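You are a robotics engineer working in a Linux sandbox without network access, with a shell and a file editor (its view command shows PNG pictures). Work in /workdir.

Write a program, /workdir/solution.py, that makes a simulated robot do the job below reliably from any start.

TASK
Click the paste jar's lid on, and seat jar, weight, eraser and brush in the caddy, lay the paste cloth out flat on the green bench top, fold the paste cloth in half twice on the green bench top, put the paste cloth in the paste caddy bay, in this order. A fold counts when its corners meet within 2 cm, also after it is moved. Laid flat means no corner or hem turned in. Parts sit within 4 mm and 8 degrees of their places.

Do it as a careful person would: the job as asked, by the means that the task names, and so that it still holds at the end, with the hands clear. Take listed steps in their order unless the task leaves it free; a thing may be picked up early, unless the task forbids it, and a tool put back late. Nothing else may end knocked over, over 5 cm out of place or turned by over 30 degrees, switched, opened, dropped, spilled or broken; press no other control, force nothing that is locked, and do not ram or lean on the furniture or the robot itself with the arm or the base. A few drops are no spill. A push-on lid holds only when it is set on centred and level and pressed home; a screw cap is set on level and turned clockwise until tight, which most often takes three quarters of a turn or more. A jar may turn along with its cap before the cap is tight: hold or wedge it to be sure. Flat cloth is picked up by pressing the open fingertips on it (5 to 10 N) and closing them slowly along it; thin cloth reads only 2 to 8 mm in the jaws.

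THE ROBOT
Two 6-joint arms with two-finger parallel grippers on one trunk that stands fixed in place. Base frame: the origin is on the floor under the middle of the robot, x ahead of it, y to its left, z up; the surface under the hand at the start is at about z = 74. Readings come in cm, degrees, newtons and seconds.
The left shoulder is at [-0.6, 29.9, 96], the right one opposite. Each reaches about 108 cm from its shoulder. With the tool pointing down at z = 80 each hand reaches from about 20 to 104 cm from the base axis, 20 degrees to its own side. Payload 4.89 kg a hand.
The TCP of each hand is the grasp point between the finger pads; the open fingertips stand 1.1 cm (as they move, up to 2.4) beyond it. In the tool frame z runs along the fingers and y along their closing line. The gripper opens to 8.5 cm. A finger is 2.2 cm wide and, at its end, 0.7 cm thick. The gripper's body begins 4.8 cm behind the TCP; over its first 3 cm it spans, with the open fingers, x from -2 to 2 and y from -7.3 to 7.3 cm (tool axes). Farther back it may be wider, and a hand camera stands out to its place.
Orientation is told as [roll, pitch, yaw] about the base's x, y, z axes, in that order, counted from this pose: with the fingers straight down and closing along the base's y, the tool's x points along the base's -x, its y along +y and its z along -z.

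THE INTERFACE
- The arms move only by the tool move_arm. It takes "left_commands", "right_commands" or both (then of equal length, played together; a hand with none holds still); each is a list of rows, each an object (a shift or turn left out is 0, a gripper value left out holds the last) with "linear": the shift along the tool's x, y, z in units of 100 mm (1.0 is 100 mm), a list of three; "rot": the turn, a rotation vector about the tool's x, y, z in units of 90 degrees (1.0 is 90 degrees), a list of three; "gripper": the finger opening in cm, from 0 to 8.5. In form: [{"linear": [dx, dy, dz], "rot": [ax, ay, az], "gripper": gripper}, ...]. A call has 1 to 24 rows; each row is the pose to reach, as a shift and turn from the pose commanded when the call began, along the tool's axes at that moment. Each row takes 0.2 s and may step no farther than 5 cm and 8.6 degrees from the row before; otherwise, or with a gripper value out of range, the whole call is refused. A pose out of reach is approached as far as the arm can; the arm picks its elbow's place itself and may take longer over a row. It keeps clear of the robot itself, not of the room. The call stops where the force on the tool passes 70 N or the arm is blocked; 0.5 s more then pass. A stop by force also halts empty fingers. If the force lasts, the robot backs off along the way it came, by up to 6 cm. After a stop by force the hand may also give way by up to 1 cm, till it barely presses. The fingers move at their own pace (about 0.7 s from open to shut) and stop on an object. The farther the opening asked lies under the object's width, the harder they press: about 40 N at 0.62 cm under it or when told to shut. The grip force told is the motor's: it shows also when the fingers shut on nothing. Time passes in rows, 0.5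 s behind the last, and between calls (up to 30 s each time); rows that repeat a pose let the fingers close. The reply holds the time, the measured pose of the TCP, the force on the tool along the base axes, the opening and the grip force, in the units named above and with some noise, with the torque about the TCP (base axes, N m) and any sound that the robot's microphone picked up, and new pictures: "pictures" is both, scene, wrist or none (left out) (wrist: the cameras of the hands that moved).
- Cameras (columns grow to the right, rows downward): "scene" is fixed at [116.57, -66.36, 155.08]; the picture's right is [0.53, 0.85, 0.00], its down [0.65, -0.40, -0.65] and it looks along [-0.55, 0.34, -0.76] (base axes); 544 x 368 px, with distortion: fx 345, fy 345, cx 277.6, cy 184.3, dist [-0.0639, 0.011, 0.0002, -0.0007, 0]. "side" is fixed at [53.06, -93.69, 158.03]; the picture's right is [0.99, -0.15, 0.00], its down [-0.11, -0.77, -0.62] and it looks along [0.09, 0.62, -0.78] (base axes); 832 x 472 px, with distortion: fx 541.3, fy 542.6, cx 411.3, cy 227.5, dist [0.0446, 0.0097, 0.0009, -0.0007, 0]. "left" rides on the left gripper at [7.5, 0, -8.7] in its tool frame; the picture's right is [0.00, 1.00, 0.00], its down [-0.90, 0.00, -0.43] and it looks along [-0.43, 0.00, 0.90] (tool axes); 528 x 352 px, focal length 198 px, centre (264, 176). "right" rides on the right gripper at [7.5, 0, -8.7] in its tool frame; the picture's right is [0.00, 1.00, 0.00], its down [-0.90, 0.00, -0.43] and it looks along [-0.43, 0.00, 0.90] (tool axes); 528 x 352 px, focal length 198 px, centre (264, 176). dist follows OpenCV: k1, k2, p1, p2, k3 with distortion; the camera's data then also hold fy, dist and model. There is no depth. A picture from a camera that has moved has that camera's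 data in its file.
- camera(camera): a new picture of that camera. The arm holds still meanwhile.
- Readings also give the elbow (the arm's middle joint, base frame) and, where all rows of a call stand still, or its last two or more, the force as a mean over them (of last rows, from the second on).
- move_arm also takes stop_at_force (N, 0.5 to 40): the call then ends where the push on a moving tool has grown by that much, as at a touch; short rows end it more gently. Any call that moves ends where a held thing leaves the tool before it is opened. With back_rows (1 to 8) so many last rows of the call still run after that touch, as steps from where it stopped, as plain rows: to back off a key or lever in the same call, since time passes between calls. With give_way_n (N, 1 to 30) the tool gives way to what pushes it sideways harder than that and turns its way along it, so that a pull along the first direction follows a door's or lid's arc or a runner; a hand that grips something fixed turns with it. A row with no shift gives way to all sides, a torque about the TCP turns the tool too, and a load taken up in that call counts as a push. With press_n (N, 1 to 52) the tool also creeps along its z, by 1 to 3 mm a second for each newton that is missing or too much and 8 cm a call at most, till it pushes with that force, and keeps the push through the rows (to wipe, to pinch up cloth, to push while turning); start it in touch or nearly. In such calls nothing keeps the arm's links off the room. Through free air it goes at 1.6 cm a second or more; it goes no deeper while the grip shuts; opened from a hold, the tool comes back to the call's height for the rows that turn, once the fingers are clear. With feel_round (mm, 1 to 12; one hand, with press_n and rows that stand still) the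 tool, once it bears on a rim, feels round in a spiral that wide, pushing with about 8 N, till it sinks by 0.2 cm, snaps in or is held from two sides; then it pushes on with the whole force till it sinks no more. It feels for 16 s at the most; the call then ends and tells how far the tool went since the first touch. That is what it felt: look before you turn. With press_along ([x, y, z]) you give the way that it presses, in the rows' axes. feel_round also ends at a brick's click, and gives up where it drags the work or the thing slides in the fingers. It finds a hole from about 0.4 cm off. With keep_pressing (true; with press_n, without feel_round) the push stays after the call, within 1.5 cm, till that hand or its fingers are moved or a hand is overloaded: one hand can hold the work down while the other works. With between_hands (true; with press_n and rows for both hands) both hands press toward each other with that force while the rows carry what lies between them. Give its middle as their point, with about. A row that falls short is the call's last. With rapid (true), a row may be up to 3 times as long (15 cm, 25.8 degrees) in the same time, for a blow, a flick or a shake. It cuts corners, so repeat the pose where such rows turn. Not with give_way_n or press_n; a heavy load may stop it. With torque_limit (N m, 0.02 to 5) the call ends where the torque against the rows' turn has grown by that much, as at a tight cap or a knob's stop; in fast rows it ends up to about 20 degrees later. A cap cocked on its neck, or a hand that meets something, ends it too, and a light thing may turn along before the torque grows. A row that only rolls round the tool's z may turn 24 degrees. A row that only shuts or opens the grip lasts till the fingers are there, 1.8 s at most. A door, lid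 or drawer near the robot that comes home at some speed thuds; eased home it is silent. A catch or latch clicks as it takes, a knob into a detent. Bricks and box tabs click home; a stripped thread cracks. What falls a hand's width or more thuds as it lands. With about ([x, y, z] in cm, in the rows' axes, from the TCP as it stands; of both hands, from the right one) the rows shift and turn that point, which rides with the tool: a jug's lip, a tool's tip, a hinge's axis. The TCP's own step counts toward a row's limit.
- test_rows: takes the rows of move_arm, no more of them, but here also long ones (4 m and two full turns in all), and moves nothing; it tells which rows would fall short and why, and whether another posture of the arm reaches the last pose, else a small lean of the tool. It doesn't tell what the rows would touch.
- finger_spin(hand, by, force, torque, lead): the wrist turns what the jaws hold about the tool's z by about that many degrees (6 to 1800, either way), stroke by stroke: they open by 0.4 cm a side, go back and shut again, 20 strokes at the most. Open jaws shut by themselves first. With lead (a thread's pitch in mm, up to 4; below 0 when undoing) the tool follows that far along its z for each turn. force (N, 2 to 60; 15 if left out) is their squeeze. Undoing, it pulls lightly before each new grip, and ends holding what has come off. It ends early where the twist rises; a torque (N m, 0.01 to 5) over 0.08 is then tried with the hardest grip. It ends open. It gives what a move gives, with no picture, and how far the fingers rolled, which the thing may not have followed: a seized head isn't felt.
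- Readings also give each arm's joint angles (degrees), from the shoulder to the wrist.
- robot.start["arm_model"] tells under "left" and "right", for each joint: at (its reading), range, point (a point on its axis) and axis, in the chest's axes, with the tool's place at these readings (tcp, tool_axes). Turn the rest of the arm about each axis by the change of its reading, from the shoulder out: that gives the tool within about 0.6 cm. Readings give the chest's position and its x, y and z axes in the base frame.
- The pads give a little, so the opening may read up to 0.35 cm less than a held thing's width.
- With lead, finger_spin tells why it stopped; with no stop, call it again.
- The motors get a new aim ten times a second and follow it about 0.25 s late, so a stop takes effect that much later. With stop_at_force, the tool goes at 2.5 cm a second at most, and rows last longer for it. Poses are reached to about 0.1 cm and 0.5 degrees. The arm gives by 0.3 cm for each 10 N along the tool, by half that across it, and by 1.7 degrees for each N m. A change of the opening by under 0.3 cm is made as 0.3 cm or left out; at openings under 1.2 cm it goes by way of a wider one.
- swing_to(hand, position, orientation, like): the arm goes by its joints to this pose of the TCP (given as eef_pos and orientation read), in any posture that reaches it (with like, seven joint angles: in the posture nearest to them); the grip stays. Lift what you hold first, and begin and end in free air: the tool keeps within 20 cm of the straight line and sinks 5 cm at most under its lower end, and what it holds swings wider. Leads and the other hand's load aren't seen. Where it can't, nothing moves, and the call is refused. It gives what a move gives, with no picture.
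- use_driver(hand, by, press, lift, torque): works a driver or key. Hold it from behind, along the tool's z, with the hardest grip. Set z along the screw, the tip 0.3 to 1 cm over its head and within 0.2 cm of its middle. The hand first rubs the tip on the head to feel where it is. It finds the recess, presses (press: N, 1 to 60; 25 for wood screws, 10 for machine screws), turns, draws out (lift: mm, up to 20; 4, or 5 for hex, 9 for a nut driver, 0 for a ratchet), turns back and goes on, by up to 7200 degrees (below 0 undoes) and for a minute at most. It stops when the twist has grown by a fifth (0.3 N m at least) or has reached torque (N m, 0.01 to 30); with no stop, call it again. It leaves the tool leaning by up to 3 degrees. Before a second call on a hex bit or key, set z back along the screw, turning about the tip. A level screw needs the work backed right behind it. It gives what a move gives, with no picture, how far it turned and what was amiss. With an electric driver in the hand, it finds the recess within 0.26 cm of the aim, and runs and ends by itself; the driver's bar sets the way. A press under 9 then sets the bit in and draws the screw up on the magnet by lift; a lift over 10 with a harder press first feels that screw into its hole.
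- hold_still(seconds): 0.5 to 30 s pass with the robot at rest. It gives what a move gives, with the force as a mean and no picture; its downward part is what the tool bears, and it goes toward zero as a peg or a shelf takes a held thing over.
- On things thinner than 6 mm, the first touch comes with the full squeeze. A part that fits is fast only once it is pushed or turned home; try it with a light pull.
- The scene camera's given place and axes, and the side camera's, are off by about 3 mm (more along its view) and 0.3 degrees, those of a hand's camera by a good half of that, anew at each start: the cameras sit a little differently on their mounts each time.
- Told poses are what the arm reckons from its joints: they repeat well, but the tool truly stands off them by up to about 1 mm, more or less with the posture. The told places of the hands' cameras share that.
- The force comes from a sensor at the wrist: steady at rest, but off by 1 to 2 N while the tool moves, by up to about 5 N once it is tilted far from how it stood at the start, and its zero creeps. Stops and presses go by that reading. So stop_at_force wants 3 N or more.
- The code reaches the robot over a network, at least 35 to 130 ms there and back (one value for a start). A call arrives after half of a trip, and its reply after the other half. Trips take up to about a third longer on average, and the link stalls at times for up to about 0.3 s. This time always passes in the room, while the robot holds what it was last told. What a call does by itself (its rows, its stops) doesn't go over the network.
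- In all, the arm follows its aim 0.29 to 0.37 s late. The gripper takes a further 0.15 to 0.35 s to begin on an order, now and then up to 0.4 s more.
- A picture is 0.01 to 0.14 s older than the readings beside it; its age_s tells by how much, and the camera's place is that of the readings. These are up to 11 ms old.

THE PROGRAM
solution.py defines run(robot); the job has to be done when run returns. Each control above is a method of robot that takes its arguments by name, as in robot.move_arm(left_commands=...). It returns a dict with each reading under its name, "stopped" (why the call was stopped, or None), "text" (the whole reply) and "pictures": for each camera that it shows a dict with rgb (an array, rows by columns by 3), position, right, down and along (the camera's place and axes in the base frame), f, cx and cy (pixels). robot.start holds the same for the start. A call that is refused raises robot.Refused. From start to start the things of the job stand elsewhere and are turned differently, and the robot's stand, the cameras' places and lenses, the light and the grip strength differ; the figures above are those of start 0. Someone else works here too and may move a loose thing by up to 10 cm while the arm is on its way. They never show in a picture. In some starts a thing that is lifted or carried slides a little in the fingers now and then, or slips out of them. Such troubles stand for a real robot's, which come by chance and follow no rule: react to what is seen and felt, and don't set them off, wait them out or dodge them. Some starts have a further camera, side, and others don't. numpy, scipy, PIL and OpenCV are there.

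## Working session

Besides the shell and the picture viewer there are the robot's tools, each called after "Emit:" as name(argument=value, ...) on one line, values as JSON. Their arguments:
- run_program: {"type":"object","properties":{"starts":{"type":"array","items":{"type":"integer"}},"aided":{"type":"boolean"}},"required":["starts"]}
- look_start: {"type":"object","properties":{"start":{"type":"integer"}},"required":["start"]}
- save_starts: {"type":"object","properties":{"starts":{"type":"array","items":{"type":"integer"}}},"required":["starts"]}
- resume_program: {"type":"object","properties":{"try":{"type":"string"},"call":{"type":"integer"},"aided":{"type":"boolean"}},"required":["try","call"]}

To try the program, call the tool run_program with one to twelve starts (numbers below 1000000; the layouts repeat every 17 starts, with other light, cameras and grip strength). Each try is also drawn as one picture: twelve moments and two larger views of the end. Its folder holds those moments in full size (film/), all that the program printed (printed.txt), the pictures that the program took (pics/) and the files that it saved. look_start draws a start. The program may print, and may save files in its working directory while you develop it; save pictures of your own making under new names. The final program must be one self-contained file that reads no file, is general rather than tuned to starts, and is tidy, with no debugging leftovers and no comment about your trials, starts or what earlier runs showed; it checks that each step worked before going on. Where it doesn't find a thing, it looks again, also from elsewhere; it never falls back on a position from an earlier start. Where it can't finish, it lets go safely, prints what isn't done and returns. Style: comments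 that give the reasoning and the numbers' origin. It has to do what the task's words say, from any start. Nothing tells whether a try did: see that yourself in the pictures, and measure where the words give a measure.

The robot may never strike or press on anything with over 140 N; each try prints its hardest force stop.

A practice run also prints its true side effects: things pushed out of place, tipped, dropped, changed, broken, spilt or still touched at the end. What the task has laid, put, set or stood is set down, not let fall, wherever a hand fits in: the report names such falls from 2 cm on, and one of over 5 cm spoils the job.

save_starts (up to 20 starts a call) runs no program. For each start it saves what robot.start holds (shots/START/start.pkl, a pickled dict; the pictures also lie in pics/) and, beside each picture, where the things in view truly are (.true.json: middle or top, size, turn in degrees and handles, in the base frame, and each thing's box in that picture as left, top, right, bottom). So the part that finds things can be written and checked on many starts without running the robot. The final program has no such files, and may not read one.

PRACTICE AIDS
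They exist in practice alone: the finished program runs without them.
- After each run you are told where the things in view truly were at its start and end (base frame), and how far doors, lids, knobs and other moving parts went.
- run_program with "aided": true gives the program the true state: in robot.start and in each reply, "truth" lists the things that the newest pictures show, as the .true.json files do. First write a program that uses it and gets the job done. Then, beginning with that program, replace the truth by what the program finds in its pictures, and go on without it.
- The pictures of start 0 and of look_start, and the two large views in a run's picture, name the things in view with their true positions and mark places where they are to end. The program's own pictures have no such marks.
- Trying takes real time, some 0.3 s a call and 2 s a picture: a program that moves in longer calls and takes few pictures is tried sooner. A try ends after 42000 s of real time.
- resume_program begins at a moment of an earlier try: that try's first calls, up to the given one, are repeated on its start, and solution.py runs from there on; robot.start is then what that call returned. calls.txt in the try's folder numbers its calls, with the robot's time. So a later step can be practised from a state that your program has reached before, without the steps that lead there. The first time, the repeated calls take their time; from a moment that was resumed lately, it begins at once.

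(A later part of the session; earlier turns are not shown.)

Emit:
run_program(starts=[0,4,5,8,12,13,1,2,3,10,11,9], aided=true)

```text
start 0: the program ran to its end; ended at 164 s after 90 calls; force stops 0; side effects: rinse tray was pushed out of place; picture: runs/020_start0/film.png
truly, at the start (base frame, cm): paste jar middle [76.4, -13.6, 76.4], turned 132.0 degrees; brass weight middle [75.6, -24.3, 76.1], turned -46.0 degrees; eraser middle [51.8, -52.8, 75.4], turned -99.0 degrees; paste brush middle [63.8, -26.1, 74.6], turned 152.0 degrees; jar lid middle [72.1, -30.5, 74.6], turned 140.0 degrees; paste cloth middle [65.7, -66.0, 75.9], its own corners [[66.5, -56.8, 74.5], [54.5, -67.3, 74.5], [59.5, -71.2, 76.0], [73.5, -69.7, 74.1]], 38% lying open; green bench top top [59.4, -79.2, 74.0], turned -135.0 degrees; paste caddy bay top [88.5, -38.8, 74.8], turned -135.0 degrees; second right window handle middle [89.4, -0.5, 117.7], turned to 0.0 degrees (shut 0.0, open 90.0); drip tray middle [62.7, -63.1, 74.9], turned -133.0 degrees; letter k block middle [51.3, -75.6, 76.0], turned -135.0 degrees
truly, at the end (base frame, cm): paste jar middle [83.3, -53.5, 77.2], turned 112.0 degrees; brass weight middle [73.5, -43.6, 76.9], turned -37.0 degrees; eraser middle [78.5, -48.4, 76.2], turned -135.0 degrees; paste brush middle [75.0, -52.3, 76.8], turned 45.0 degrees; jar lid middle [83.3, -53.5, 79.5], turned 133.0 degrees; paste cloth middle [49.1, -47.0, 74.2], its own corners [[61.8, -43.6, 74.7], [47.3, -57.3, 74.2], [36.2, -43.1, 73.8], [49.5, -29.9, 73.1]], 74% lying open; green bench top top [59.4, -79.2, 74.0], turned -135.0 degrees; paste caddy bay top [88.5, -38.8, 74.8], turned -135.0 degrees; letter k block middle [51.3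, -75.6, 76.0], turned -135.0 degrees; letter m block middle [47.9, -79.0, 76.0], turned -135.0 degrees; letter o block middle [54.7, -79.0, 76.0], turned -135.0 degrees; type spacer middle [44.5, -82.4, 75.8], turned -135.0 degrees
truly, parts that move: second right window handle turns from 0 (shut) to 90 (open) degrees: 0 at the start, 0 to 0 on the way, 0 at the end
845.5887808799744

start 4: the program ran to its end; ended at 177 s after 98 calls; force stops 0; side effects: rinse tray was pushed out of place; picture: runs/020_start4/film.png
truly, at the start (base frame, cm): paste jar middle [83.3, -10.4, 76.4], turned -155.0 degrees; brass weight middle [56.5, -38.2, 76.1], turned 136.0 degrees; eraser middle [66.4, -36.8, 75.4], turned 37.0 degrees; paste brush middle [72.5, -20.8, 74.6], turned -45.0 degrees; jar lid middle [72.3, -29.7, 74.6], turned 164.0 degrees; paste cloth middle [73.1, -58.6, 75.9], its own corners [[73.3, -50.8, 74.5], [61.4, -59.7, 74.5], [67.0, -64.0, 76.9], [80.1, -61.7, 74.1]], 38% lying open; green bench top top [66.5, -72.1, 74.0], turned -135.0 degrees; paste caddy bay top [95.5, -31.7, 74.8], turned -135.0 degrees; letter m block middle [54.9, -71.9, 76.0], turned -135.0 degrees; letter k block middle [58.3, -68.5, 76.0], turned -135.0 degrees; type spacer middle [51.5, -75.3, 75.8], turned -135.0 degrees; letter r block middle [58.3, -75.3, 76.0], turned -135.0 degrees; letter o block middle [61.7, -71.9, 76.0], turned -135.0 degrees; letter e block middle [54.9, -78.7, 76.0], turned -135.0 degrees; type board middle [58.3, -75.3, 74.6], turned -135.0 degrees; drip tray middle [70.2, -55.1, 74.9], turned -131.0 degrees
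truly, at the end (base frame, cm): paste jar middle [90.4, -46.5, 77.2], turned -176.0 degrees; brass weight middle [60.4, -39.1, 76.2], turned 133.0 degrees; eraser middle [85.5, -41.5, 76.2], turned 45.0 degrees; paste brush middle [82.0, -45.3, 76.8], turned -135.0 degrees; jar lid middle [90.4, -46.5, 79.5], turned 165.0 degrees; paste cloth middle [52.5, -36.5, 73.7], its own corners [[59.8, -28.7, 74.1], [56.3, -44.6, 78.2], [51.5, -27.1, 75.3], [43.7, -36.9, 64.0]], 35% lying open; green bench top top [66.5, -72.1, 74.0], turned -135.0 degrees; paste caddy bay top [95.4, -31.9, 74.8], turned -135.0 degrees; letter k block middle [58.3, -68.5, 76.0], turned -135.0 degrees; letter m block middle [54.9, -71.9, 76.0], turned -135.0 degrees; paste caddy middle [91.8, -35.5, 75.7], turned -135.0 degrees
truly, parts that move: second right window handle turns from 0 (shut) to 90 (open) degrees: 0 at the start, 0 to 0 on the way, 0 at the end
1007.6619517803192

start 5: the program ran to its end; ended at 158 s after 86 calls; force stops 0; side effects: rinse tray was pushed out of place; picture: runs/020_start5/film.png
truly, at the start (base frame, cm): paste jar middle [82.8, -20.5, 76.4], turned -27.0 degrees; brass weight middle [46.5, -51.9, 76.1], turned -118.0 degrees; eraser middle [73.4, -31.2, 75.4], turned 64.0 degrees; paste brush middle [53.0, -44.8, 74.6], turned -109.0 degrees; jar lid middle [64.7, -33.3, 74.6], turned 21.0 degrees; paste cloth middle [65.6, -65.4, 76.1], its own corners [[66.6, -57.0, 74.5], [54.5, -67.4, 74.5], [59.8, -71.1, 76.5], [73.8, -68.3, 75.8]], 35% lying open; green bench top top [59.4, -79.2, 74.0], turned -135.0 degrees; paste caddy bay top [88.5, -38.8, 74.8], turned -135.0 degrees; second right window handle middle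 [89.4, -0.5, 117.7], turned to 0.0 degrees (shut 0.0, open 90.0); letter k block middle [51.3, -75.6, 76.0], turned -135.0 degrees; letter m block middle [47.9, -79.0, 76.0], turned -135.0 degrees; type spacer middle [44.5, -82.4, 75.8], turned -135.0 degrees; drip tray middle [64.8, -63.5, 74.9], turned -139.0 degrees; letter o block middle [54.7, -79.0, 76.0], turned -135.0 degrees; letter r block middle [51.3, -82.4, 76.0], turned -135.0 degrees; type board middle [51.3, -82.4, 74.6], turned -135.0 degrees
truly, at the end (base frame, cm): paste jar middle [83.4, -53.6, 77.2], turned -40.0 degrees; brass weight middle [73.6, -43.5, 76.9], turned -85.0 degrees; eraser middle [78.4, -48.4, 76.2], turned 45.0 degrees; paste brush middle [74.9, -52.3, 76.8], turned -136.0 degrees; jar lid middle [83.4, -53.6, 79.5], turned 25.0 degrees; paste cloth middle [49.0, -47.5, 74.2], its own corners [[61.9, -44.5, 74.7], [47.7, -57.3, 74.2], [35.9, -43.3, 74.0], [49.6, -30.4, 73.3]], 75% lying open; green bench top top [59.4, -79.2, 74.0], turned -135.0 degrees; paste caddy bay top [88.5, -38.8, 74.8], turned -135.0 degrees; letter k block middle [51.3, -75.6, 76.0], turned -135.0 degrees; letter m block middle [47.9, -79.0, 76.0], turned -135.0 degrees; type spacer middle [44.5, -82.4, 75.8], turned -135.0 degrees; letter o block middle [54.7, -79.0, 76.0], turned -135.0 degrees; drip tray middle [69.3, -68.1, 74.9], turned -139.0 degrees
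truly, parts that move: second right window handle turns from 0 (shut) to 90 (open) degrees: 0 at the start, 0 to 0 on the way, 0 at the end
860.2532768249512

start 8: the program ran to its end; ended at 291 s after 143 calls; force stops 0; side effects: rinse tray was pushed out of place; picture: runs/020_start8/film.png
truly, at the start (base frame, cm): paste jar middle [87.0, -18.0, 76.4], turned -37.0 degrees; brass weight middle [75.4, -17.1, 76.1], turned 174.0 degrees; eraser middle [59.2, -37.0, 75.4], turned -107.0 degrees; paste brush middle [63.8, -23.7, 74.6], turned 113.0 degrees; jar lid middle [71.7, -29.1, 74.6], turned 7.0 degrees; paste cloth middle [73.4, -58.8, 75.9], its own corners [[73.5, -50.9, 74.5], [61.7, -60.0, 74.5], [67.9, -64.5, 76.8], [80.7, -62.1, 74.5]], 39% lying open; green bench top top [66.5, -72.1, 74.0], turned -135.0 degrees; paste caddy bay top [95.5, -31.7, 74.8], turned -135.0 degrees; letter k block middle [58.3, -68.5, 76.0], turned -135.0 degrees; letter m block middle [54.9, -71.9, 76.0], turned -135.0 degrees; letter o block middle [61.7, -71.9, 76.0], turned -135.0 degrees; type spacer middle [51.5, -75.3, 75.8], turned -135.0 degrees; drip tray middle [70.9, -56.0, 74.9], turned -130.0 degrees; letter r block middle [58.3, -75.3, 76.0], turned -135.0 degrees; type board middle [58.3, -75.3, 74.6], turned -135.0 degrees; letter e block middle [54.9, -78.7, 76.0], turned -135.0 degrees
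truly, at the end (base frame, cm): paste jar middle [90.0, -46.2, 77.2], turned -44.0 degrees; brass weight middle [80.4, -36.2, 76.9], turned 169.0 degrees; eraser middle [85.9, -41.4, 77.4], turned -134.0 degrees; paste brush middle [82.1, -45.3, 76.8], turned 43.0 degrees; jar lid middle [90.0, -46.2, 79.5], turned 16.0 degrees; paste cloth middle [57.2, -35.1, 74.3], its own corners [[65.2, -24.1, 74.1], [43.2, -36.4, 74.2], [43.3, -35.6, 74.8], [64.9, -23.8, 75.2]], 52% lying open; green bench top top [66.5, -72.1, 74.0], turned -135.0 degrees; paste caddy bay top [95.3, -31.8, 74.8], turned -136.0 degrees; letter k block middle [58.3, -68.5, 76.0], turned -135.0 degrees; letter m block middle [54.9, -71.9, 76.0], turned -135.0 degrees
truly, parts that move: second right window handle turns from 0 (shut) to 90 (open) degrees: 0 at the start, 0 to 0 on the way, 0 at the end
1429.6011924743652

start 12: the program ran to its end; ended at 224 s after 119 calls; force stops 0; side effects: rinse tray was pushed out of place; paste cloth is still touched; picture: runs/020_start12/film.png
truly, at the start (base frame, cm): paste jar middle [51.1, -40.9, 76.4], turned -26.0 degrees; brass weight middle [60.2, -32.2, 76.1], turned 35.0 degrees; eraser middle [62.9, -41.2, 75.4], turned 179.0 degrees; paste brush middle [78.3, -19.6, 74.6], turned -8.0 degrees; jar lid middle [72.9, -31.5, 74.6], turned 154.0 degrees; paste cloth middle [65.8, -65.5, 75.9], its own corners [[66.1, -57.5, 74.5], [54.5, -67.2, 74.5], [59.7, -70.9, 76.0], [72.8, -68.0, 75.5]], 38% lying open; green bench top top [59.4, -79.2, 74.0], turned -135.0 degrees; paste caddy bay top [88.5, -38.8, 74.8], turned -135.0 degrees; drip tray middle [62.6, -63.9, 74.9], turned -133.0 degrees; second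 right window handle middle [89.4, -0.5, 117.7], turned to 0.0 degrees (shut 0.0, open 90.0); letter k block middle [51.3, -75.6, 76.0], turned -135.0 degrees; letter m block middle [47.9, -79.0, 76.0], turned -135.0 degrees; letter o block middle [54.7, -79.0, 76.0], turned -135.0 degrees; letter r block middle [51.3, -82.4, 76.0], turned -135.0 degrees; type spacer middle [44.5, -82.4, 75.8], turned -135.0 degrees; type board middle [51.3, -82.4, 74.6], turned -135.0 degrees
truly, at the end (base frame, cm): paste jar middle [83.4, -53.5, 77.2], turned -15.0 degrees; brass weight middle [73.5, -43.7, 76.9], turned 33.0 degrees; eraser middle [78.3, -48.4, 76.2], turned -135.0 degrees; paste brush middle [74.9, -52.2, 76.8], turned -135.0 degrees; jar lid middle [69.6, -22.9, 74.6], turned 158.0 degrees; paste cloth middle [49.1, -48.1, 75.2], its own corners [[53.1, -35.1, 74.1], [44.7, -52.8, 74.1], [37.5, -54.5, 78.6], [55.8, -36.8, 79.3]], 48% lying open; green bench top top [59.4, -79.2, 74.0], turned -135.0 degrees; paste caddy bay top [88.4, -38.8, 74.8], turned -135.0 degrees; letter k block middle [51.3, -75.6, 76.0], turned -135.0 degrees; letter m block middle [47.9, -79.0, 76.0], turned -135.0 degrees; paste caddy middle [84.8, -42.4, 75.7], turned -135.0 degrees; type spacer middle [44.5, -82.4, 75.8], turned -135.0 degrees; letter o block middle [54.7, -79.0, 76.0], turned -135.0 degrees; letter r block middle [51.3, -82.4, 76.0], turned -135.0 degrees; type board middle [51.3, -82.4, 74.6], turned -135.0 degrees; letter e block middle [47.9, -85.8, 76.0], turned -135.0 degrees
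truly, parts that move: second right window handle turns from 0 (shut) to 90 (open) degrees: 0 at the start, 0 to 0 on the way, 0 at the end
1246.0029006004333

start 13: the program ran to its end; ended at 29 s after 16 calls; force stops 0; side effects: none; picture: runs/020_start13/film.png
truly, at the start (base frame, cm): paste jar middle [80.0, -23.2, 76.4], turned 95.0 degrees; brass weight middle [85.5, -15.2, 76.1], turned 151.0 degrees; eraser middle [62.9, -43.8, 75.4], turned 127.0 degrees; paste brush middle [63.9, -27.1, 74.6], turned -82.0 degrees; jar lid middle [53.7, -48.5, 74.6], turned 41.0 degrees; paste cloth middle [73.3, -58.7, 75.9], its own corners [[73.5, -51.1, 74.5], [61.7, -60.0, 74.5], [67.6, -64.3, 76.8], [81.4, -61.6, 74.5]], 39% lying open; green bench top top [66.5, -72.1, 74.0], turned -135.0 degrees; paste caddy bay top [95.5, -31.7, 74.8], turned -135.0 degrees; letter m block middle [54.9, -71.9, 76.0], turned -135.0 degrees; type spacer middle [51.5, -75.3, 75.8], turned -135.0 degrees; letter k block middle [58.3, -68.5, 76.0], turned -135.0 degrees; letter r block middle [58.3, -75.3, 76.0], turned -135.0 degrees; letter e block middle [54.9, -78.7, 76.0], turned -135.0 degrees; letter o block middle [61.7, -71.9, 76.0], turned -135.0 degrees; type board middle [58.3, -75.3, 74.6], turned -135.0 degrees; type chase middle [41.8, -87.6, 75.5], turned -135.0 degrees
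truly, at the end (base frame, cm): paste jar middle [80.3, -24.1, 76.4], turned 95.0 degrees; brass weight middle [85.5, -15.2, 76.1], turned 151.0 degrees; eraser middle [62.9, -43.8, 75.4], turned 127.0 degrees; paste brush middle [63.9, -27.1, 74.6], turned -82.0 degrees; jar lid middle [54.4, -39.3, 74.6], turned 41.0 degrees; paste cloth middle [73.3, -58.7, 75.9], its own corners [[73.5, -51.1, 74.5], [61.7, -60.0, 74.5], [67.6, -64.3, 76.8], [81.4, -61.6, 74.5]], 39% lying open; green bench top top [66.5, -72.1, 74.0], turned -135.0 degrees; paste caddy bay top [95.5, -31.7, 74.8], turned -135.0 degrees; paste caddy middle [91.9, -35.4, 75.7], turned -135.0 degrees; drip tray middle [71.3, -55.8, 74.9], turned -131.0 degrees
truly, parts that move: second right window handle turns from 0 (shut) to 90 (open) degrees: 0 at the start, 0 to 0 on the way, 0 at the end
104.32127118110657

start 1: the program ran to its end; ended at 71 s after 32 calls; force stops 0; side effects: none; picture: runs/020_start1/film.png
truly, at the start (base frame, cm): paste jar middle [73.3, 22.2, 76.4], turned -110.0 degrees; brass weight middle [73.2, 1.2, 76.1], turned 59.0 degrees; eraser middle [66.6, 31.8, 75.4], turned 1.0 degrees; paste brush middle [72.5, 45.3, 74.6], turned 152.0 degrees; jar lid middle [69.0, 12.6, 74.6], turned -31.0 degrees; paste cloth middle [92.9, 4.8, 76.0], its own corners [[87.1, 11.6, 74.5], [86.0, -3.9, 74.5], [94.3, -4.8, 76.6], [101.4, 8.6, 74.1]], 38% lying open; green bench top top [98.0, -9.0, 74.0], turned -90.0 degrees; paste caddy bay top [90.0, 40.1, 74.8], turned -90.0 degrees; second right window handle middle [63.6, 67.8, 117.7], turned to 0.0 degrees (shut 0.0, open 90.0); paste caddy middle [90.0, 35.0, 75.7], turned -90.0 degrees
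truly, at the end (base frame, cm): paste jar middle [73.3, 22.2, 76.4], turned -110.0 degrees; brass weight middle [73.2, 1.2, 76.1], turned 59.0 degrees; eraser middle [66.6, 31.8, 75.4], turned 1.0 degrees; paste brush middle [72.5, 45.3, 74.6], turned 152.0 degrees; jar lid middle [69.0, 12.6, 74.6], turned -31.0 degrees; paste cloth middle [64.7, -21.6, 73.2], its own corners [[55.8, -8.3, 69.3], [77.8, -10.5, 74.1], [75.1, -35.1, 74.4], [57.6, -32.7, 66.2]], 77% lying open; green bench top top [98.0, -9.0, 74.0], turned -90.0 degrees; paste caddy bay top [90.0, 40.1, 74.8], turned -90.0 degrees; letter k block middle [89.7, -12.2, 76.0], turned -90.0 degrees; letter m block middle [89.7, -17.0, 76.0], turned -90.0 degrees; type spacer middle [89.7, -21.8, 75.8], turned -90.0 degrees; drip tray middle [88.3, 5.6, 74.9], turned -92.0 degrees; type chase middle [91.5, -37.4, 75.5], turned -90.0 degrees; letter e block middle [89.7, -52.2, 76.0], turned -90.0 degrees; letter o block middle [94.5, -12.2, 76.0], turned -90.0 degrees; letter r block middle [94.5, -17.0, 76.0], turned -90.0 degrees
truly, parts that move: second right window handle turns from 0 (shut) to 90 (open) degrees: 0 at the start, 0 to 0 on the way, 0 at the end
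570.2332699298859

start 2: the program ran to its end; ended at 75 s after 32 calls; force stops 0; side effects: none; picture: runs/020_start2/film.png
truly, at the start (base frame, cm): paste jar middle [70.4, 33.2, 76.4], turned 74.0 degrees; brass weight middle [73.6, 20.4, 76.1], turned -116.0 degrees; eraser middle [73.8, 8.6, 75.4], turned -140.0 degrees; paste brush middle [61.3, 33.9, 74.6], turned 166.0 degrees; jar lid middle [64.5, 14.3, 74.6], turned -54.0 degrees; paste cloth middle [93.3, 5.0, 76.0], its own corners [[87.9, 10.7, 74.5], [85.6, -3.8, 74.5], [96.3, -4.8, 76.4], [101.0, 9.2, 75.8]], 42% lying open; green bench top top [98.0, -9.0, 74.0], turned -90.0 degrees; paste caddy bay top [90.0, 40.1, 74.8], turned -90.0 degrees; second right window handle middle [63.6, 67.8, 117.7], turned to 0.0 degrees (shut 0.0, open 90.0); letter k block middle [89.7, -12.2, 76.0], turned -90.0 degrees; letter m block middle [89.7, -17.0, 76.0], turned -90.0 degrees; type spacer middle [89.7, -21.8, 75.8], turned -90.0 degrees
truly, at the end (base frame, cm): paste jar middle [70.4, 33.2, 76.4], turned 74.0 degrees; brass weight middle [73.6, 20.4, 76.1], turned -116.0 degrees; eraser middle [73.8, 8.6, 75.4], turned -140.0 degrees; paste brush middle [61.3, 33.9, 74.6], turned 166.0 degrees; jar lid middle [64.5, 14.3, 74.6], turned -54.0 degrees; paste cloth middle [64.5, -22.0, 73.1], its own corners [[76.7, -10.7, 74.1], [75.0, -36.0, 74.1], [56.6, -33.2, 66.2], [57.1, -8.5, 68.0]], 76% lying open; green bench top top [98.0, -9.0, 74.0], turned -90.0 degrees; paste caddy bay top [90.0, 40.1, 74.8], turned -90.0 degrees; letter k block middle [89.7, -12.2, 76.0], turned -90.0 degrees; letter m block middle [89.7, -17.0, 76.0], turned -90.0 degrees; type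 spacer middle [89.7, -21.8, 75.8], turned -90.0 degrees; type chase middle [91.5, -37.4, 75.5], turned -90.0 degrees; drip tray middle [90.5, 4.6, 74.9], turned -92.0 degrees; letter o block middle [94.5, -12.2, 76.0], turned -90.0 degrees; letter r block middle [94.5, -17.0, 76.0], turned -90.0 degrees; type board middle [94.5, -17.0, 74.6], turned -90.0 degrees
truly, parts that move: second right window handle turns from 0 (shut) to 90 (open) degrees: 0 at the start, 0 to 0 on the way, 0 at the end
594.469319820404

start 3: the program ran to its end; ended at 71 s after 32 calls; force stops 0; side effects: none; picture: runs/020_start3/film.png
truly, at the start (base frame, cm): paste jar middle [69.4, 43.6, 76.4], turned 100.0 degrees; brass weight middle [69.9, -3.1, 76.1], turned 171.0 degrees; eraser middle [72.0, 3.1, 75.4], turned 69.0 degrees; paste brush middle [65.0, 25.6, 74.6], turned 170.0 degrees; jar lid middle [71.8, 15.3, 74.6], turned 179.0 degrees; paste cloth middle [93.0, 5.3, 76.0], its own corners [[87.6, 11.1, 74.5], [85.9, -3.8, 74.5], [92.6, -2.6, 76.9], [100.4, 8.8, 74.4]], 38% lying open; green bench top top [98.0, -9.0, 74.0], turned -90.0 degrees; paste caddy bay top [90.0, 40.1, 74.8], turned -90.0 degrees; second right window handle middle [63.6, 67.8, 117.7], turned to 0.0 degrees (shut 0.0, open 90.0); letter m block middle [89.7, -17.0, 76.0], turned -90.0 degrees; letter k block middle [89.7, -12.2, 76.0], turned -90.0 degrees; type spacer middle [89.7, -21.8, 75.8], turned -90.0 degrees; paste caddy middle [90.0, 35.0, 75.7], turned -90.0 degrees; letter r block middle [94.5, -17.0, 76.0], turned -90.0 degrees; letter o block middle [94.5, -12.2, 76.0], turned -90.0 degrees; letter e block middle [94.5, -21.8, 76.0], turned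 -90.0 degrees
truly, at the end (base frame, cm): paste jar middle [69.4, 43.6, 76.4], turned 100.0 degrees; brass weight middle [69.9, -3.1, 76.1], turned 171.0 degrees; eraser middle [72.0, 3.1, 75.4], turned 69.0 degrees; paste brush middle [65.0, 25.6, 74.6], turned 170.0 degrees; jar lid middle [71.8, 15.3, 74.6], turned 179.0 degrees; paste cloth middle [65.4, -21.4, 73.4], its own corners [[77.5, -9.7, 74.1], [76.8, -34.4, 74.8], [56.8, -33.1, 67.7], [56.2, -8.2, 69.2]], 81% lying open; green bench top top [98.0, -9.0, 74.0], turned -90.0 degrees; paste caddy bay top [90.0, 40.1, 74.8], turned -90.0 degrees; letter k block middle [89.7, -12.2, 76.0], turned -90.0 degrees; letter m block middle [89.7, -17.0, 76.0], turned -90.0 degrees; type spacer middle [89.7, -21.8, 75.8], turned -90.0 degrees; type chase middle [91.5, -37.4, 75.5], turned -90.0 degrees; drip tray middle [88.8, 5.3, 74.9], turned -97.0 degrees; letter o block middle [94.5, -12.2, 76.0], turned -90.0 degrees; letter r block middle [94.5, -17.0, 76.0], turned -90.0 degrees; letter e block middle [94.5, -21.8, 76.0], turned -90.0 degrees
truly, parts that move: second right window handle turns from 0 (shut) to 90 (open) degrees: 0 at the start, 0 to 0 on the way, 0 at the end
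507.38127613067627

start 10: the program ran to its end; ended at 285 s after 127 calls; force stops 0; side effects: none; picture: runs/020_start10/film.png
truly, at the start (base frame, cm): paste jar middle [66.9, 55.5, 76.4], turned 16.0 degrees; brass weight middle [72.8, 30.0, 76.1], turned -96.0 degrees; eraser middle [63.0, 14.8, 75.4], turned -52.0 degrees; paste brush middle [62.8, 39.8, 74.6], turned -15.0 degrees; jar lid middle [70.3, 42.2, 74.6], turned -100.0 degrees; paste cloth middle [92.5, 15.0, 76.0], its own corners [[86.8, 21.4, 74.5], [85.4, 6.1, 74.5], [92.4, 7.1, 76.4], [100.4, 20.2, 74.1]], 37% lying open; green bench top top [98.0, 1.0, 74.0], turned -90.0 degrees; paste caddy bay top [90.0, 50.1, 74.8], turned -90.0 degrees; second right window handle middle [63.6, 77.8, 117.7], turned to 0.0 degrees (shut 0.0, open 90.0); letter m block middle [89.7, -7.0, 76.0], turned -90.0 degrees; letter k block middle [89.7, -2.2, 76.0], turned -90.0 degrees; type spacer middle [89.7, -11.8, 75.8], turned -90.0 degrees
truly, at the end (base frame, cm): paste jar middle [66.9, 55.5, 76.4], turned 16.0 degrees; brass weight middle [72.8, 30.0, 76.1], turned -96.0 degrees; eraser middle [63.0, 14.8, 75.4], turned -52.0 degrees; paste brush middle [62.8, 39.8, 74.6], turned -15.0 degrees; jar lid middle [70.3, 42.2, 74.6], turned -100.0 degrees; paste cloth middle [91.1, 52.2, 75.2], its own corners [[83.8, 56.7, 75.1], [83.6, 56.6, 74.9], [83.6, 55.2, 75.9], [83.6, 55.0, 75.2]], 27% lying open; green bench top top [98.0, 1.0, 74.0], turned -90.0 degrees; paste caddy bay top [90.0, 50.1, 74.8], turned -90.0 degrees; paste caddy middle [90.0, 45.0, 75.7], turned -90.0 degrees; drip tray middle [87.5, 14.6, 74.9], turned -86.0 degrees
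truly, parts that move: second right window handle turns from 0 (shut) to 90 (open) degrees: 0 at the start, 0 to 0 on the way, 0 at the end
1934.4353122711182

start 11: the program ran to its end; ended at 208 s after 102 calls; force stops 0; side effects: none; picture: runs/020_start11/film.png
truly, at the start (base frame, cm): paste jar middle [78.1, 46.5, 76.4], turned 8.0 degrees; brass weight middle [77.4, 13.6, 76.1], turned -84.0 degrees; eraser middle [78.0, 54.3, 75.4], turned 62.0 degrees; paste brush middle [72.6, 29.0, 74.6], turned 178.0 degrees; jar lid middle [79.2, 28.6, 74.6], turned -168.0 degrees; paste cloth middle [97.9, 9.7, 75.9], its own corners [[92.8, 16.7, 74.5], [91.2, 1.0, 74.5], [97.6, 1.7, 77.3], [104.6, 14.0, 74.1]], 37% lying open; green bench top top [103.0, -4.0, 74.0], turned -90.0 degrees; paste caddy bay top [95.0, 45.1, 74.8], turned -90.0 degrees; second right window handle middle [68.6, 72.8, 117.7], turned to 0.0 degrees (shut 0.0, open 90.0)
truly, at the end (base frame, cm): paste jar middle [78.1, 46.5, 76.4], turned 8.0 degrees; brass weight middle [77.4, 13.6, 76.1], turned -84.0 degrees; eraser middle [78.0, 54.3, 75.4], turned 62.0 degrees; paste brush middle [72.6, 29.0, 74.6], turned 178.0 degrees; jar lid middle [79.2, 28.6, 74.6], turned -168.0 degrees; paste cloth middle [95.0, 45.3, 75.8], its own corners [[88.1, 49.6, 74.9], [89.0, 49.3, 76.0], [88.7, 48.3, 75.3], [88.3, 50.0, 75.0]], 26% lying open; green bench top top [103.0, -4.0, 74.0], turned -90.0 degrees; paste caddy bay top [95.0, 45.1, 74.8], turned -90.0 degrees; paste caddy middle [95.0, 40.0, 75.7], turned -90.0 degrees; drip tray middle [93.7, 11.2, 74.9], turned -90.0 degrees
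truly, parts that move: second right window handle turns from 0 (shut) to 90 (open) degrees: 0 at the start, 0 to 0 on the way, 0 at the end
1467.0788910388947

start 9: the program ran to its end; ended at 239 s after 127 calls; force stops 0; side effects: rinse tray was pushed out of place; paste cloth is still touched; picture: runs/020_start9/film.png
truly, at the start (base frame, cm): paste jar middle [76.3, -28.4, 76.4], turned -100.0 degrees; brass weight middle [72.1, -13.9, 76.1], turned -80.0 degrees; eraser middle [61.6, -41.5, 75.4], turned -149.0 degrees; paste brush middle [68.0, -26.6, 74.6], turned -38.0 degrees; jar lid middle [50.8, -42.9, 74.6], turned -5.0 degrees; paste cloth middle [69.2, -62.0, 76.1], its own corners [[69.8, -54.3, 74.5], [58.3, -63.8, 74.5], [63.3, -65.2, 78.3], [76.5, -64.0, 74.1]], 35% lying open; green bench top top [62.9, -75.7, 74.0], turned -135.0 degrees; paste caddy bay top [92.0, -35.3, 74.8], turned -135.0 degrees; letter k block middle [54.8, -72.1, 76.0], turned -135.0 degrees; letter m block middle [51.4, -75.4, 76.0], turned -135.0 degrees; type spacer middle [48.0, -78.8, 75.8], turned -135.0 degrees; letter o block middle [58.2, -75.4, 76.0], turned -135.0 degrees; letter r block middle [54.8, -78.8, 76.0], turned -135.0 degrees; letter e block middle [51.4, -82.2, 76.0], turned -135.0 degrees; type board middle [54.8, -78.8, 74.6], turned -135.0 degrees; drip tray middle [66.2, -58.6, 74.9], turned -139.0 degrees
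truly, at the end (base frame, cm): paste jar middle [86.6, -50.1, 77.2], turned -112.0 degrees; brass weight middle [77.0, -40.2, 76.9], turned -91.0 degrees; eraser middle [65.6, -37.0, 75.4], turned -151.0 degrees; paste brush middle [78.3, -48.8, 76.8], turned -135.0 degrees; jar lid middle [86.6, -50.1, 79.5], turned 15.0 degrees; paste cloth middle [49.0, -40.7, 73.7], its own corners [[54.1, -56.6, 74.1], [33.8, -45.8, 72.4], [51.3, -29.4, 67.1], [62.1, -32.9, 74.1]], 68% lying open; green bench top top [62.9, -75.7, 74.0], turned -135.0 degrees; paste caddy bay top [91.9, -35.6, 74.8], turned -136.0 degrees; letter k block middle [54.8, -72.1, 76.0], turned -135.0 degrees; letter m block middle [51.4, -75.4, 76.0], turned -135.0 degrees; type spacer middle [48.0, -78.8, 75.8], turned -135.0 degrees; paste caddy middle [88.2, -39.1, 75.7], turned -136.0 degrees; letter o block middle [58.2, -75.4, 76.0], turned -135.0 degrees; letter r block middle [54.8, -78.8, 76.0], turned -135.0 degrees; type board middle [54.8, -78.8, 74.6], turned -135.0 degrees; letter e block middle [51.4, -82.2, 76.0], turned -135.0 degrees
truly, parts that move: second right window handle turns from 0 (shut) to 90 (open) degrees: 0 at the start, 0 to 0 on the way, 0 at the end
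1350.6158933639526
```

```bash
cd /workdir && for s in 0 4 5 13 1 2 3; do echo "== $s"; grep -v '^SET\|^press\|^moved' runs/020_start$s/log.txt | cut -c1-170; done
```

```text
== 0
{'right': -45, 'left': -33.75}
  STOP 59.4 stopped in row 4 (right hand): it sank and bears again, or is held from two sides; the commanded pos
  STOP 80.9 stopped in row 4 (right hand): it sank and bears again, or is held from two sides; the commanded pos
laid #81 [[8.5 -22.3 0.7] [21.5 -36.9 0.2] [6.7 -47.6 0.3] [-4.0 -33.7 -3.9]] 0.74 3.2
sides [15.3 16.2]
out [[-2.9, -21.4], [-2.8, -42.8]] #87 [[15.5 -22.2 0.7] [15.0 -42.2 0.2] [-2.9 -40.0 -0.2] [-2.9 -21.2 -0.9]] 0.74 3.1
take -43.0 -21.0
  SHORT 163.7 left hand out of reach, approached as far as the arm can: row 18 (row 18: the arm would meet the other arm; short by 1.0 cm and 4.0 degrees)
ABORT the left hand could not get where it was needed
== 4
{'right': -20, 'left': -15.0}
  STOP 49.2 stopped in row 4 (right hand): it sank and bears again, or is held from two sides; the commanded pos
laid #76 [[8.1 -29.8 3.3] [21.1 -34.9 2.4] [4.1 -36.1 1.1] [1.0 -50.4 1.8]] 0.39 3.6
sides [2.4 8.3]
out [[2.9, -32.6], [0.8, -52.2]] #82 [[6.0 -28.9 0.7] [20.7 -35.3 4.2] [2.6 -36.9 1.2] [1.3 -51.7 1.8]] 0.41 4.2
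out [[-2.1, -25.8], [-3.9, -38.6]] #88 [[4.0 -22.2 0.1] [13.0 -35.4 4.1] [-2.7 -27.3 1.5] [-3.2 -41.1 -6.9]] 0.35 4.1
out [[-3.1, -27.2], [-2.9, -37.8]] #94 [[3.6 -23.1 0.1] [12.3 -36.9 4.2] [-3.4 -27.9 1.3] [-2.0 -40.3 -10.0]] 0.35 4.2
take -39.0 -25.2
  SHORT 176.8 left hand out of reach, approached as far as the arm can: row 1 (row 1: the arm would meet the other arm; short by 1.6 cm and 0.0 degrees)
ABORT the left hand could not get where it was needed
== 5
{'right': -45, 'left': -33.75}
  STOP 59.3 stopped in row 4 (right hand): it sank and bears again, or is held from two sides; the commanded pos
  STOP 78.7 stopped in row 4 (right hand): it sank and bears again, or is held from two sides; the commanded pos
laid #77 [[8.7 -22.7 0.7] [21.5 -36.7 0.2] [7.3 -48.3 0.7] [-3.6 -34.7 -3.7]] 0.74 3.1
sides [16.4 16.3]
out [[-2.5, -21.6], [-2.9, -43.2]] #83 [[16.2 -22.8 0.7] [15.2 -41.9 0.2] [-3.0 -40.3 0.0] [-2.4 -21.5 -0.7]] 0.75 3.1
take -43.2 -21.4
  SHORT 157.5 left hand out of reach, approached as far as the arm can: row 18 (row 18: the arm would meet the other arm; short by 1.1 cm and 4.0 degrees)
ABORT the left hand could not get where it was needed
== 13
{'right': -20, 'left': -15.0}
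ABORT the right hand could not get where it was needed
== 1
{'right': 0, 'left': 0.0}
laid #14 [[17.7 -44.0 0.1] [22.6 -60.2 3.4] [8.3 -74.7 0.4] [-3.9 -54.9 -0.8]] 0.85 3.4
sides [22.1 24.1]
out [[-2.3, -48.6], [-2.7, -72.2]] #20 [[-1.8 -47.9 0.0] [23.3 -50.6 0.1] [18.1 -74.8 0.4] [-3.2 -72.8 -2.5]] 0.92 1.7
take -72.8 -47.8
bite t 58.6 right [ -3.2 -71.3  75.5] 90 [60.  0.] F [-9.3, -1.8, -0.9] w 0.37
bite t 58.6 left [ -2.9 -49.3  75.5] -90 [60.  0.] F [-3.8, -0.3, 4.7] w 0.17
bitten #24 [[-1.7 -47.9 0.8] [23.2 -50.6 0.1] [18.1 -74.8 0.4] [-1.9 -72.5 -2.4]] 0.9 1.6
hang #27 [[23.2 -48.7 26.4] [25.7 -51.9 1.9] [25.4 -75.5 5.4] [23.8 -71.8 23.0]] 0.14 26.7
down #29 [[-5.9 -48.6 1.5] [19.1 -50.6 0.1] [16.5 -75.1 0.4] [-5.3 -71.8 -2.3]] 0.94 1.7
  SHORT 70.5 right hand out of reach, approached as far as the arm can: row 1 (row 1: joint 4 at its end (1 is at the shoulder); short by 0.5 cm and 0.0 degrees)
ABORT the right hand could not get where it was needed
== 2
{'right': 0, 'left': 0.0}
laid #14 [[14.3 -49.1 0.5] [21.2 -60.1 0.5] [11.2 -76.2 0.2] [-1.9 -58.3 0.2]] 0.74 3.4
sides [22.1 21.5]
out [[-2.4, -49.4], [-2.5, -73.8]] #20 [[16.4 -52.4 0.6] [13.0 -66.6 0.3] [-3.3 -74.2 -2.5] [-2.3 -49.3 -0.3]] 0.77 3.4
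take -74.4 -49.2
  SHORT 54.5 right hand out of reach, approached as far as the arm can: row 22 (row 22: joint 4 at its end (1 is at the shoulder); short by 1.2 cm and 0.0 degrees)
bite t 63.1 right [ -3.1 -72.9  75.8] 90 [60.  0.] F [-10.8, -1.0, 4.5] w 0.24
bite t 63.1 left [ -3.  -50.7  75.4] -90 [60. -0.] F [-6.2, 0.0, 1.0] w 0.2
bitten #24 [[16.2 -52.5 0.6] [12.2 -67.1 0.2] [-1.9 -74.5 -0.6] [-2.2 -49.4 0.9]] 0.77 3.4
hang #27 [[24.9 -50.9 3.3] [24.5 -75.3 4.7] [23.8 -73.9 24.0] [22.8 -48.7 26.9]] 0.14 27.0
down #29 [[18.3 -51.0 0.1] [16.2 -76.3 0.1] [-5.1 -73.7 -0.9] [-6.4 -48.6 1.7]] 0.95 1.8
  SHORT 74.9 right hand out of reach, approached as far as the arm can: row 1 (row 1: joint 4 at its end (1 is at the shoulder); short by 0.6 cm and 0.0 degrees)
ABORT the right hand could not get where it was needed
== 3
{'right': 0, 'left': 0.0}
laid #14 [[10.4 -47.4 0.5] [23.1 -61.1 1.1] [9.9 -75.2 0.4] [-4.1 -58.6 -1.6]] 0.82 2.8
sides [20.8 20.1]
out [[-2.9, -48.8], [-2.9, -73.8]] #20 [[16.5 -50.8 0.5] [16.0 -69.5 1.2] [-3.1 -73.6 -0.6] [-2.1 -48.6 -0.1]] 0.85 2.1
take -74.0 -48.6
  SHORT 50.3 right hand out of reach, approached as far as the arm can: row 22 (row 22: joint 4 at its end (1 is at the shoulder); short by 1.1 cm and 0.0 degrees)
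bite t 59.0 right [ -2.8 -72.5  75.5] 90 [60. -0.] F [1.3, 1.1, -1.2] w 0.92
bite t 59.0 left [ -3.  -50.1  75.4] -90 [60.  0.] F [-0.6, 4.5, 0.6] w 0.17
bitten #24 [[16.5 -50.8 0.5] [16.0 -69.5 1.2] [-2.6 -73.3 1.0] [-2.0 -48.6 0.8]] 0.85 2.1
hang #27 [[24.9 -50.1 2.3] [24.8 -74.0 3.1] [22.1 -73.2 26.7] [22.9 -48.3 26.7]] 0.13 26.8
down #29 [[18.7 -49.8 0.1] [18.0 -74.6 0.9] [-6.9 -73.1 1.7] [-6.2 -48.4 1.6]] 0.98 1.7
  SHORT 70.7 right hand out of reach, approached as far as the arm can: row 1 (row 1: joint 4 at its end (1 is at the shoulder); short by 0.5 cm and 0.0 degrees)
ABORT the right hand could not get where it was needed
```

```bash
cd /workdir && for s in 8 12 9 10 11; do echo "== $s"; grep -v '^SET\|^press\|^moved\|^bite\|^take\|^hang\|^bitten' runs/020_start$s/log.txt | cut -c1-150; done
```

```text
== 8
{'right': -20, 'left': -15.0}
  STOP 81.2 stopped in row 4 (right hand): it sank and bears again, or is held from two sides; the commanded pos
laid #78 [[9.4 -22.4 0.7] [22.1 -36.9 0.2] [10.8 -52.3 0.4] [-4.3 -33.6 -2.9]] 0.83 3.1
sides [21.3 17.8]
out [[-2.6, -20.8], [-2.5, -45.8]] #84 [[15.7 -21.9 0.7] [15.2 -41.3 0.2] [-3.1 -45.6 -1.0] [-2.9 -20.7 -0.9]] 0.82 3.0
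down #94 [[17.6 -22.0 0.1] [17.8 -47.3 0.1] [-7.0 -46.6 2.0] [-6.0 -22.5 1.1]] 0.94 2.2
free #96 [[17.6 -22.0 0.1] [17.7 -47.2 0.1] [-1.5 -46.9 -6.3] [-1.0 -21.8 -6.3]] 0.77 0.8
RELAID 0.1 #104 [[25.1 -22.2 0.1] [24.7 -47.4 0.1] [-0.3 -46.8 0.5] [0.0 -21.6 0.1]] 0.99 0.8
out [[-2.0, -22.4], [-2.1, -47.8]] #110 [[22.6 -22.8 0.1] [22.6 -47.7 0.1] [-2.6 -47.6 -0.6] [-2.3 -22.2 -1.0]] 1.0 0.8
out [[-2.2, -22.2], [-2.3, -47.6]] #116 [[21.9 -22.5 0.1] [22.0 -47.5 0.1] [-3.0 -47.5 -0.9] [-2.7 -22.1 -1.3]] 0.97 0.8
half #125 [[3.2 -22.1 0.1] [2.9 -47.1 0.5] [5.3 -47.1 5.0] [5.0 -23.7 5.6]] 0.5 5.6
lower corners [[3.2, -22.0], [2.8, -46.6]]
down #129 [[3.1 -22.1 0.1] [2.9 -47.1 0.5] [2.9 -46.7 2.2] [3.0 -23.3 2.9]] 0.48 2.9
FOLD1 #135 [[2.9 -22.1 0.1] [3.0 -47.2 0.6] [2.3 -46.8 1.1] [2.4 -22.3 1.4]] 0.48 1.8
strip [  4.  -15.3] [ -3.  -40.3] #141 [[4.1 -16.1 0.1] [-2.7 -40.3 0.2] [-3.2 -39.7 0.8] [3.7 -16.1 1.2]] 0.52 1.7
  SHORT 290.5 right hand out of reach, approached as far as the arm can: row 22 (row 22: the arm would meet the robot's body; short by 2.3 cm and 0.0 
ABORT the right hand could not get where it was needed
== 12
{'right': -45, 'left': -33.75}
  STOP 72.0 stopped in row 4 (right hand): it sank and bears again, or is held from two sides; the commanded pos
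laid #76 [[17.3 -19.0 0.1] [22.9 -36.6 3.7] [10.4 -51.6 0.2] [-4.1 -31.0 -0.7]] 0.89 3.7
sides [23.9 23.9]
out [[-3.0, -22.6], [-2.3, -47.6]] #82 [[22.3 -23.6 0.1] [17.2 -42.0 3.7] [-2.0 -47.4 0.2] [-2.3 -22.1 -0.3]] 0.91 3.7
down #91 [[18.9 -22.1 0.1] [19.8 -46.6 0.1] [-5.5 -46.8 0.9] [-5.8 -21.8 2.0]] 0.99 2.0
free #93 [[18.9 -22.1 0.1] [19.6 -46.8 0.1] [-2.7 -46.7 -4.3] [-2.9 -21.6 -4.6]] 0.83 1.0
RELAID 0.7 #101 [[26.3 -22.1 0.1] [26.6 -47.0 0.1] [1.5 -46.7 0.3] [1.2 -21.4 0.1]] 0.99 0.8
out [[-2.6, -22.0], [-2.6, -47.6]] #107 [[22.9 -23.4 0.1] [22.9 -47.8 0.1] [-2.4 -47.5 -0.1] [-2.1 -21.9 0.0]] 1.0 1.0
half #116 [[3.4 -22.4 0.1] [9.9 -40.8 0.1] [6.0 -47.1 4.6] [6.5 -21.7 5.3]] 0.48 5.7
ABORT the cloth is not to be seen
== 9
{'right': -30, 'left': -22.5}
  STOP 43.3 stopped in row 4 (right hand): it sank and bears again, or is held from two sides; the commanded pos
laid #76 [[9.9 -20.5 0.1] [21.8 -35.2 0.4] [8.0 -48.6 1.2] [-3.8 -35.7 -3.4]] 0.8 2.3
sides [17.4 18. ]
out [[-2.6, -22.0], [-3.1, -43.8]] #82 [[11.8 -21.6 0.1] [15.1 -40.6 0.9] [-3.1 -40.9 -0.4] [-2.4 -21.9 -0.5]] 0.68 2.6
down #92 [[18.6 -23.4 0.1] [17.1 -46.4 4.2] [-6.0 -43.3 1.9] [-6.3 -24.2 2.0]] 0.88 4.2
free #94 [[18.5 -23.4 0.1] [17.0 -46.2 4.3] [-3.5 -42.7 -4.5] [-2.8 -24.0 -5.2]] 0.76 4.3
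RELAID 2.6 #102 [[24.9 -22.9 0.1] [24.4 -46.3 4.1] [0.7 -43.2 0.6] [-0.1 -24.3 0.1]] 0.87 4.1
sides [22.2 25.  26.3]
out [[-3.1, -22.8], [-0.5, -48.0]] #108 [[22.4 -41.3 0.1] [-0.3 -46.3 4.1] [-0.5 -22.2 0.5] [9.9 -19.3 0.1]] 0.75 4.1
out [[-1.9, -23.0], [-2.6, -47.6]] #114 [[20.5 -43.1 0.1] [-3.4 -47.8 -2.3] [-2.4 -23.0 -6.5] [10.5 -19.9 0.1]] 0.75 2.8
out [[-1.8, -24.2], [-2.4, -48.0]] #120 [[20.0 -43.1 0.1] [-3.4 -48.5 -2.9] [-2.2 -23.8 -7.9] [10.3 -19.8 0.1]] 0.72 2.1
ABORT the hem was missed
== 10
{'right': 0, 'left': 0.0}
laid #14 [[9.0 -47.1 0.6] [21.8 -61.2 0.2] [7.6 -72.8 0.3] [-3.7 -59.0 -3.2]] 0.75 3.1
sides [17.4 17.6]
out [[-2.5, -48.4], [-2.9, -69.8]] #20 [[16.3 -49.3 0.7] [15.0 -68.5 0.2] [-3.2 -66.9 -0.4] [-2.6 -48.2 -0.6]] 0.75 3.1
down #29 [[17.2 -49.9 0.1] [15.8 -74.8 1.9] [-7.5 -68.3 2.5] [-7.5 -51.2 2.5]] 0.86 3.0
free #31 [[17.2 -49.9 0.1] [15.6 -75.0 0.1] [-3.4 -67.9 -5.7] [-1.7 -49.8 -6.5]] 0.71 2.5
RELAID 2.8 #38 [[24.5 -50.0 0.1] [22.5 -75.1 0.1] [-0.7 -68.4 0.6] [-0.6 -49.5 0.1]] 0.9 2.3
sides [21.8 24.6 23.7]
out [[-2.3, -48.2], [-3.2, -72.8]] #45 [[-1.9 -47.6 -0.3] [23.0 -50.7 0.6] [18.3 -75.7 0.3] [-2.7 -73.0 -0.4]] 0.94 2.8
down #54 [[-5.9 -48.0 1.5] [19.1 -49.2 0.8] [18.1 -74.7 0.4] [-6.8 -73.4 2.1]] 1.0 2.1
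free #56 [[-3.1 -48.0 -4.8] [18.7 -49.2 0.8] [17.9 -74.6 0.4] [-2.0 -73.4 -6.3]] 0.82 0.9
RELAID 0.1 #63 [[0.7 -48.1 0.1] [26.0 -49.1 0.5] [25.2 -74.6 0.3] [-0.1 -73.4 0.1]] 1.0 0.7
out [[-2.3, -48.0], [-2.8, -73.6]] #69 [[-2.2 -47.8 0.0] [23.1 -48.8 0.6] [22.6 -74.2 0.4] [-2.7 -73.4 -0.4]] 1.0 0.8
half #77 [[5.7 -48.0 5.2] [2.3 -49.9 0.1] [4.0 -75.2 0.1] [5.3 -73.5 5.5]] 0.53 5.5
lower corners [[22.4, -34.8], [11.0, -74.4]]
down #81 [[3.2 -49.5 2.4] [2.3 -50.2 0.1] [3.9 -75.6 0.1] [4.3 -75.1 2.7]] 0.52 3.0
FOLD1 #86 [[2.5 -49.9 0.3] [2.3 -50.2 0.1] [3.8 -75.6 0.1] [3.8 -75.4 0.3]] 0.52 1.0
strip [  3.8 -48.9] [ -2.8 -73.5] #92 [[4.4 -48.6 0.2] [4.1 -48.8 0.1] [-2.7 -73.4 -0.1] [-2.5 -73.1 0.1]] 0.53 1.0
peak #98 [[4.7 -48.3 0.2] [4.4 -48.5 0.1] [0.9 -61.3 11.4] [0.8 -61.1 10.9]] 0.35 11.4
arc #101 [[4.7 -48.3 0.2] [4.4 -48.5 0.1] [3.6 -51.9 5.5] [3.1 -52.5 5.3]] 0.29 5.5
arcend #103 [[4.7 -48.2 0.2] [4.4 -48.4 0.1] [4.3 -49.0 3.0] [3.8 -49.7 2.9]] 0.27 3.0
FOLD2 #107 1.8 [  4.  -48.7] [[0.8 0.5 0.2] [0.5 0.3 0.1] [-0.6 -0.2 0.8] [-0.7 -0.5 0.5]] 0.27
OVER [ -2.9 -49.6] #113 1.8 [ -2.5 -48.9] [[0.3 0.9 0.1] [0.2 0.6 0.1] [-0.3 -0.5 0.8] [-0.3 -0.8 0.5]] 0.28
HANG #121 1.7 [35.8  5.7] [[0.0 0.9 21.0] [-0.2 0.4 20.9] [0.0 -0.6 21.8] [0.0 -0.8 21.5]] 0.12
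DOWN #123 1.6 [26.   5.6] [[0.0 0.8 3.9] [-0.1 0.5 3.8] [0.0 -0.5 4.8] [0.0 -0.8 4.5]] 0.26
BAY #127 1.7 [24.6  5.8] [[0.2 0.8 1.1] [-0.1 0.7 0.9] [-0.1 -0.7 1.9] [-0.1 -0.9 1.2]] 0.27
== 11
{'right': 0, 'left': 0.0}
laid #14 [[12.1 -45.9 0.6] [23.6 -62.4 0.8] [10.2 -74.7 0.4] [-3.6 -55.1 -0.4]] 0.83 2.2
sides [23.8 20.8]
out [[-2.5, -48.8], [-2.3, -73.6]] #20 [[16.0 -50.3 0.6] [15.4 -71.0 0.9] [-2.7 -73.6 -0.6] [-2.3 -48.8 -0.7]] 0.84 2.3
down #29 [[18.6 -49.5 0.1] [17.7 -74.1 0.7] [-7.0 -72.5 2.1] [-6.4 -48.5 1.8]] 0.96 2.1
free #31 [[18.3 -49.5 0.1] [17.6 -74.0 0.7] [-2.9 -73.0 -6.2] [-2.3 -48.1 -5.1]] 0.8 1.3
RELAID 0.5 #38 [[24.6 -48.9 0.1] [25.0 -73.6 0.8] [0.1 -73.9 0.4] [-0.3 -48.8 0.1]] 0.99 1.1
out [[-2.6, -48.6], [-2.2, -73.8]] #44 [[22.0 -48.8 0.1] [22.6 -73.0 0.7] [-2.6 -73.8 0.0] [-2.7 -48.4 -0.8]] 0.98 1.2
half #52 [[3.5 -48.2 0.1] [3.1 -73.0 0.6] [5.4 -73.1 5.3] [5.2 -48.6 5.5]] 0.52 5.5
lower corners [[3.4, -48.0], [13.8, -61.6]]
down #56 [[3.5 -48.2 0.1] [3.0 -73.0 0.6] [3.7 -72.6 2.6] [3.7 -48.3 2.8]] 0.52 2.8
FOLD1 #61 [[3.5 -48.2 0.1] [3.0 -73.1 0.5] [3.0 -72.6 1.4] [3.2 -48.2 0.2]] 0.53 1.4
strip [  3.7 -48.7] [ -2.7 -72.9] #67 [[4.3 -49.0 0.1] [-2.5 -73.2 0.4] [-2.3 -72.7 1.3] [4.1 -48.9 0.2]] 0.52 1.4
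peak #73 [[5.1 -47.9 0.1] [1.7 -61.1 11.8] [1.3 -60.9 11.1] [4.8 -47.7 0.2]] 0.35 11.8
arc #76 [[5.1 -47.8 0.1] [3.7 -51.3 5.6] [3.1 -52.1 5.3] [4.8 -47.7 0.2]] 0.29 5.6
arcend #78 [[5.1 -47.7 0.1] [4.4 -48.5 3.0] [3.8 -49.4 2.9] [4.8 -47.5 0.2]] 0.26 3.5
FOLD2 #82 1.9 [  4.4 -48.1] [[0.6 0.4 0.1] [-0.1 -0.2 1.2] [-0.9 -0.8 0.3] [0.4 0.5 0.2]] 0.27
OVER [ -2.9 -47. ] #88 2.1 [ -2.7 -47.6] [[0.4 0.7 -0.5] [0.0 -0.2 1.1] [-0.5 -1.2 0.2] [0.0 0.6 -0.3]] 0.26
HANG #96 2.1 [36.   4.3] [[0.3 0.8 20.8] [-0.2 -0.2 21.6] [-0.2 -1.2 21.7] [0.0 0.7 21.4]] 0.15
DOWN #98 2.0 [26.2  4.5] [[0.3 0.8 4.0] [-0.1 -0.2 4.7] [-0.3 -1.1 4.8] [0.0 0.6 4.5]] 0.24
BAY #102 1.7 [24.5  4.2] [[-0.4 0.3 0.9] [0.5 -0.0 2.0] [0.2 -1.0 1.3] [-0.2 0.7 1.0]] 0.26
```

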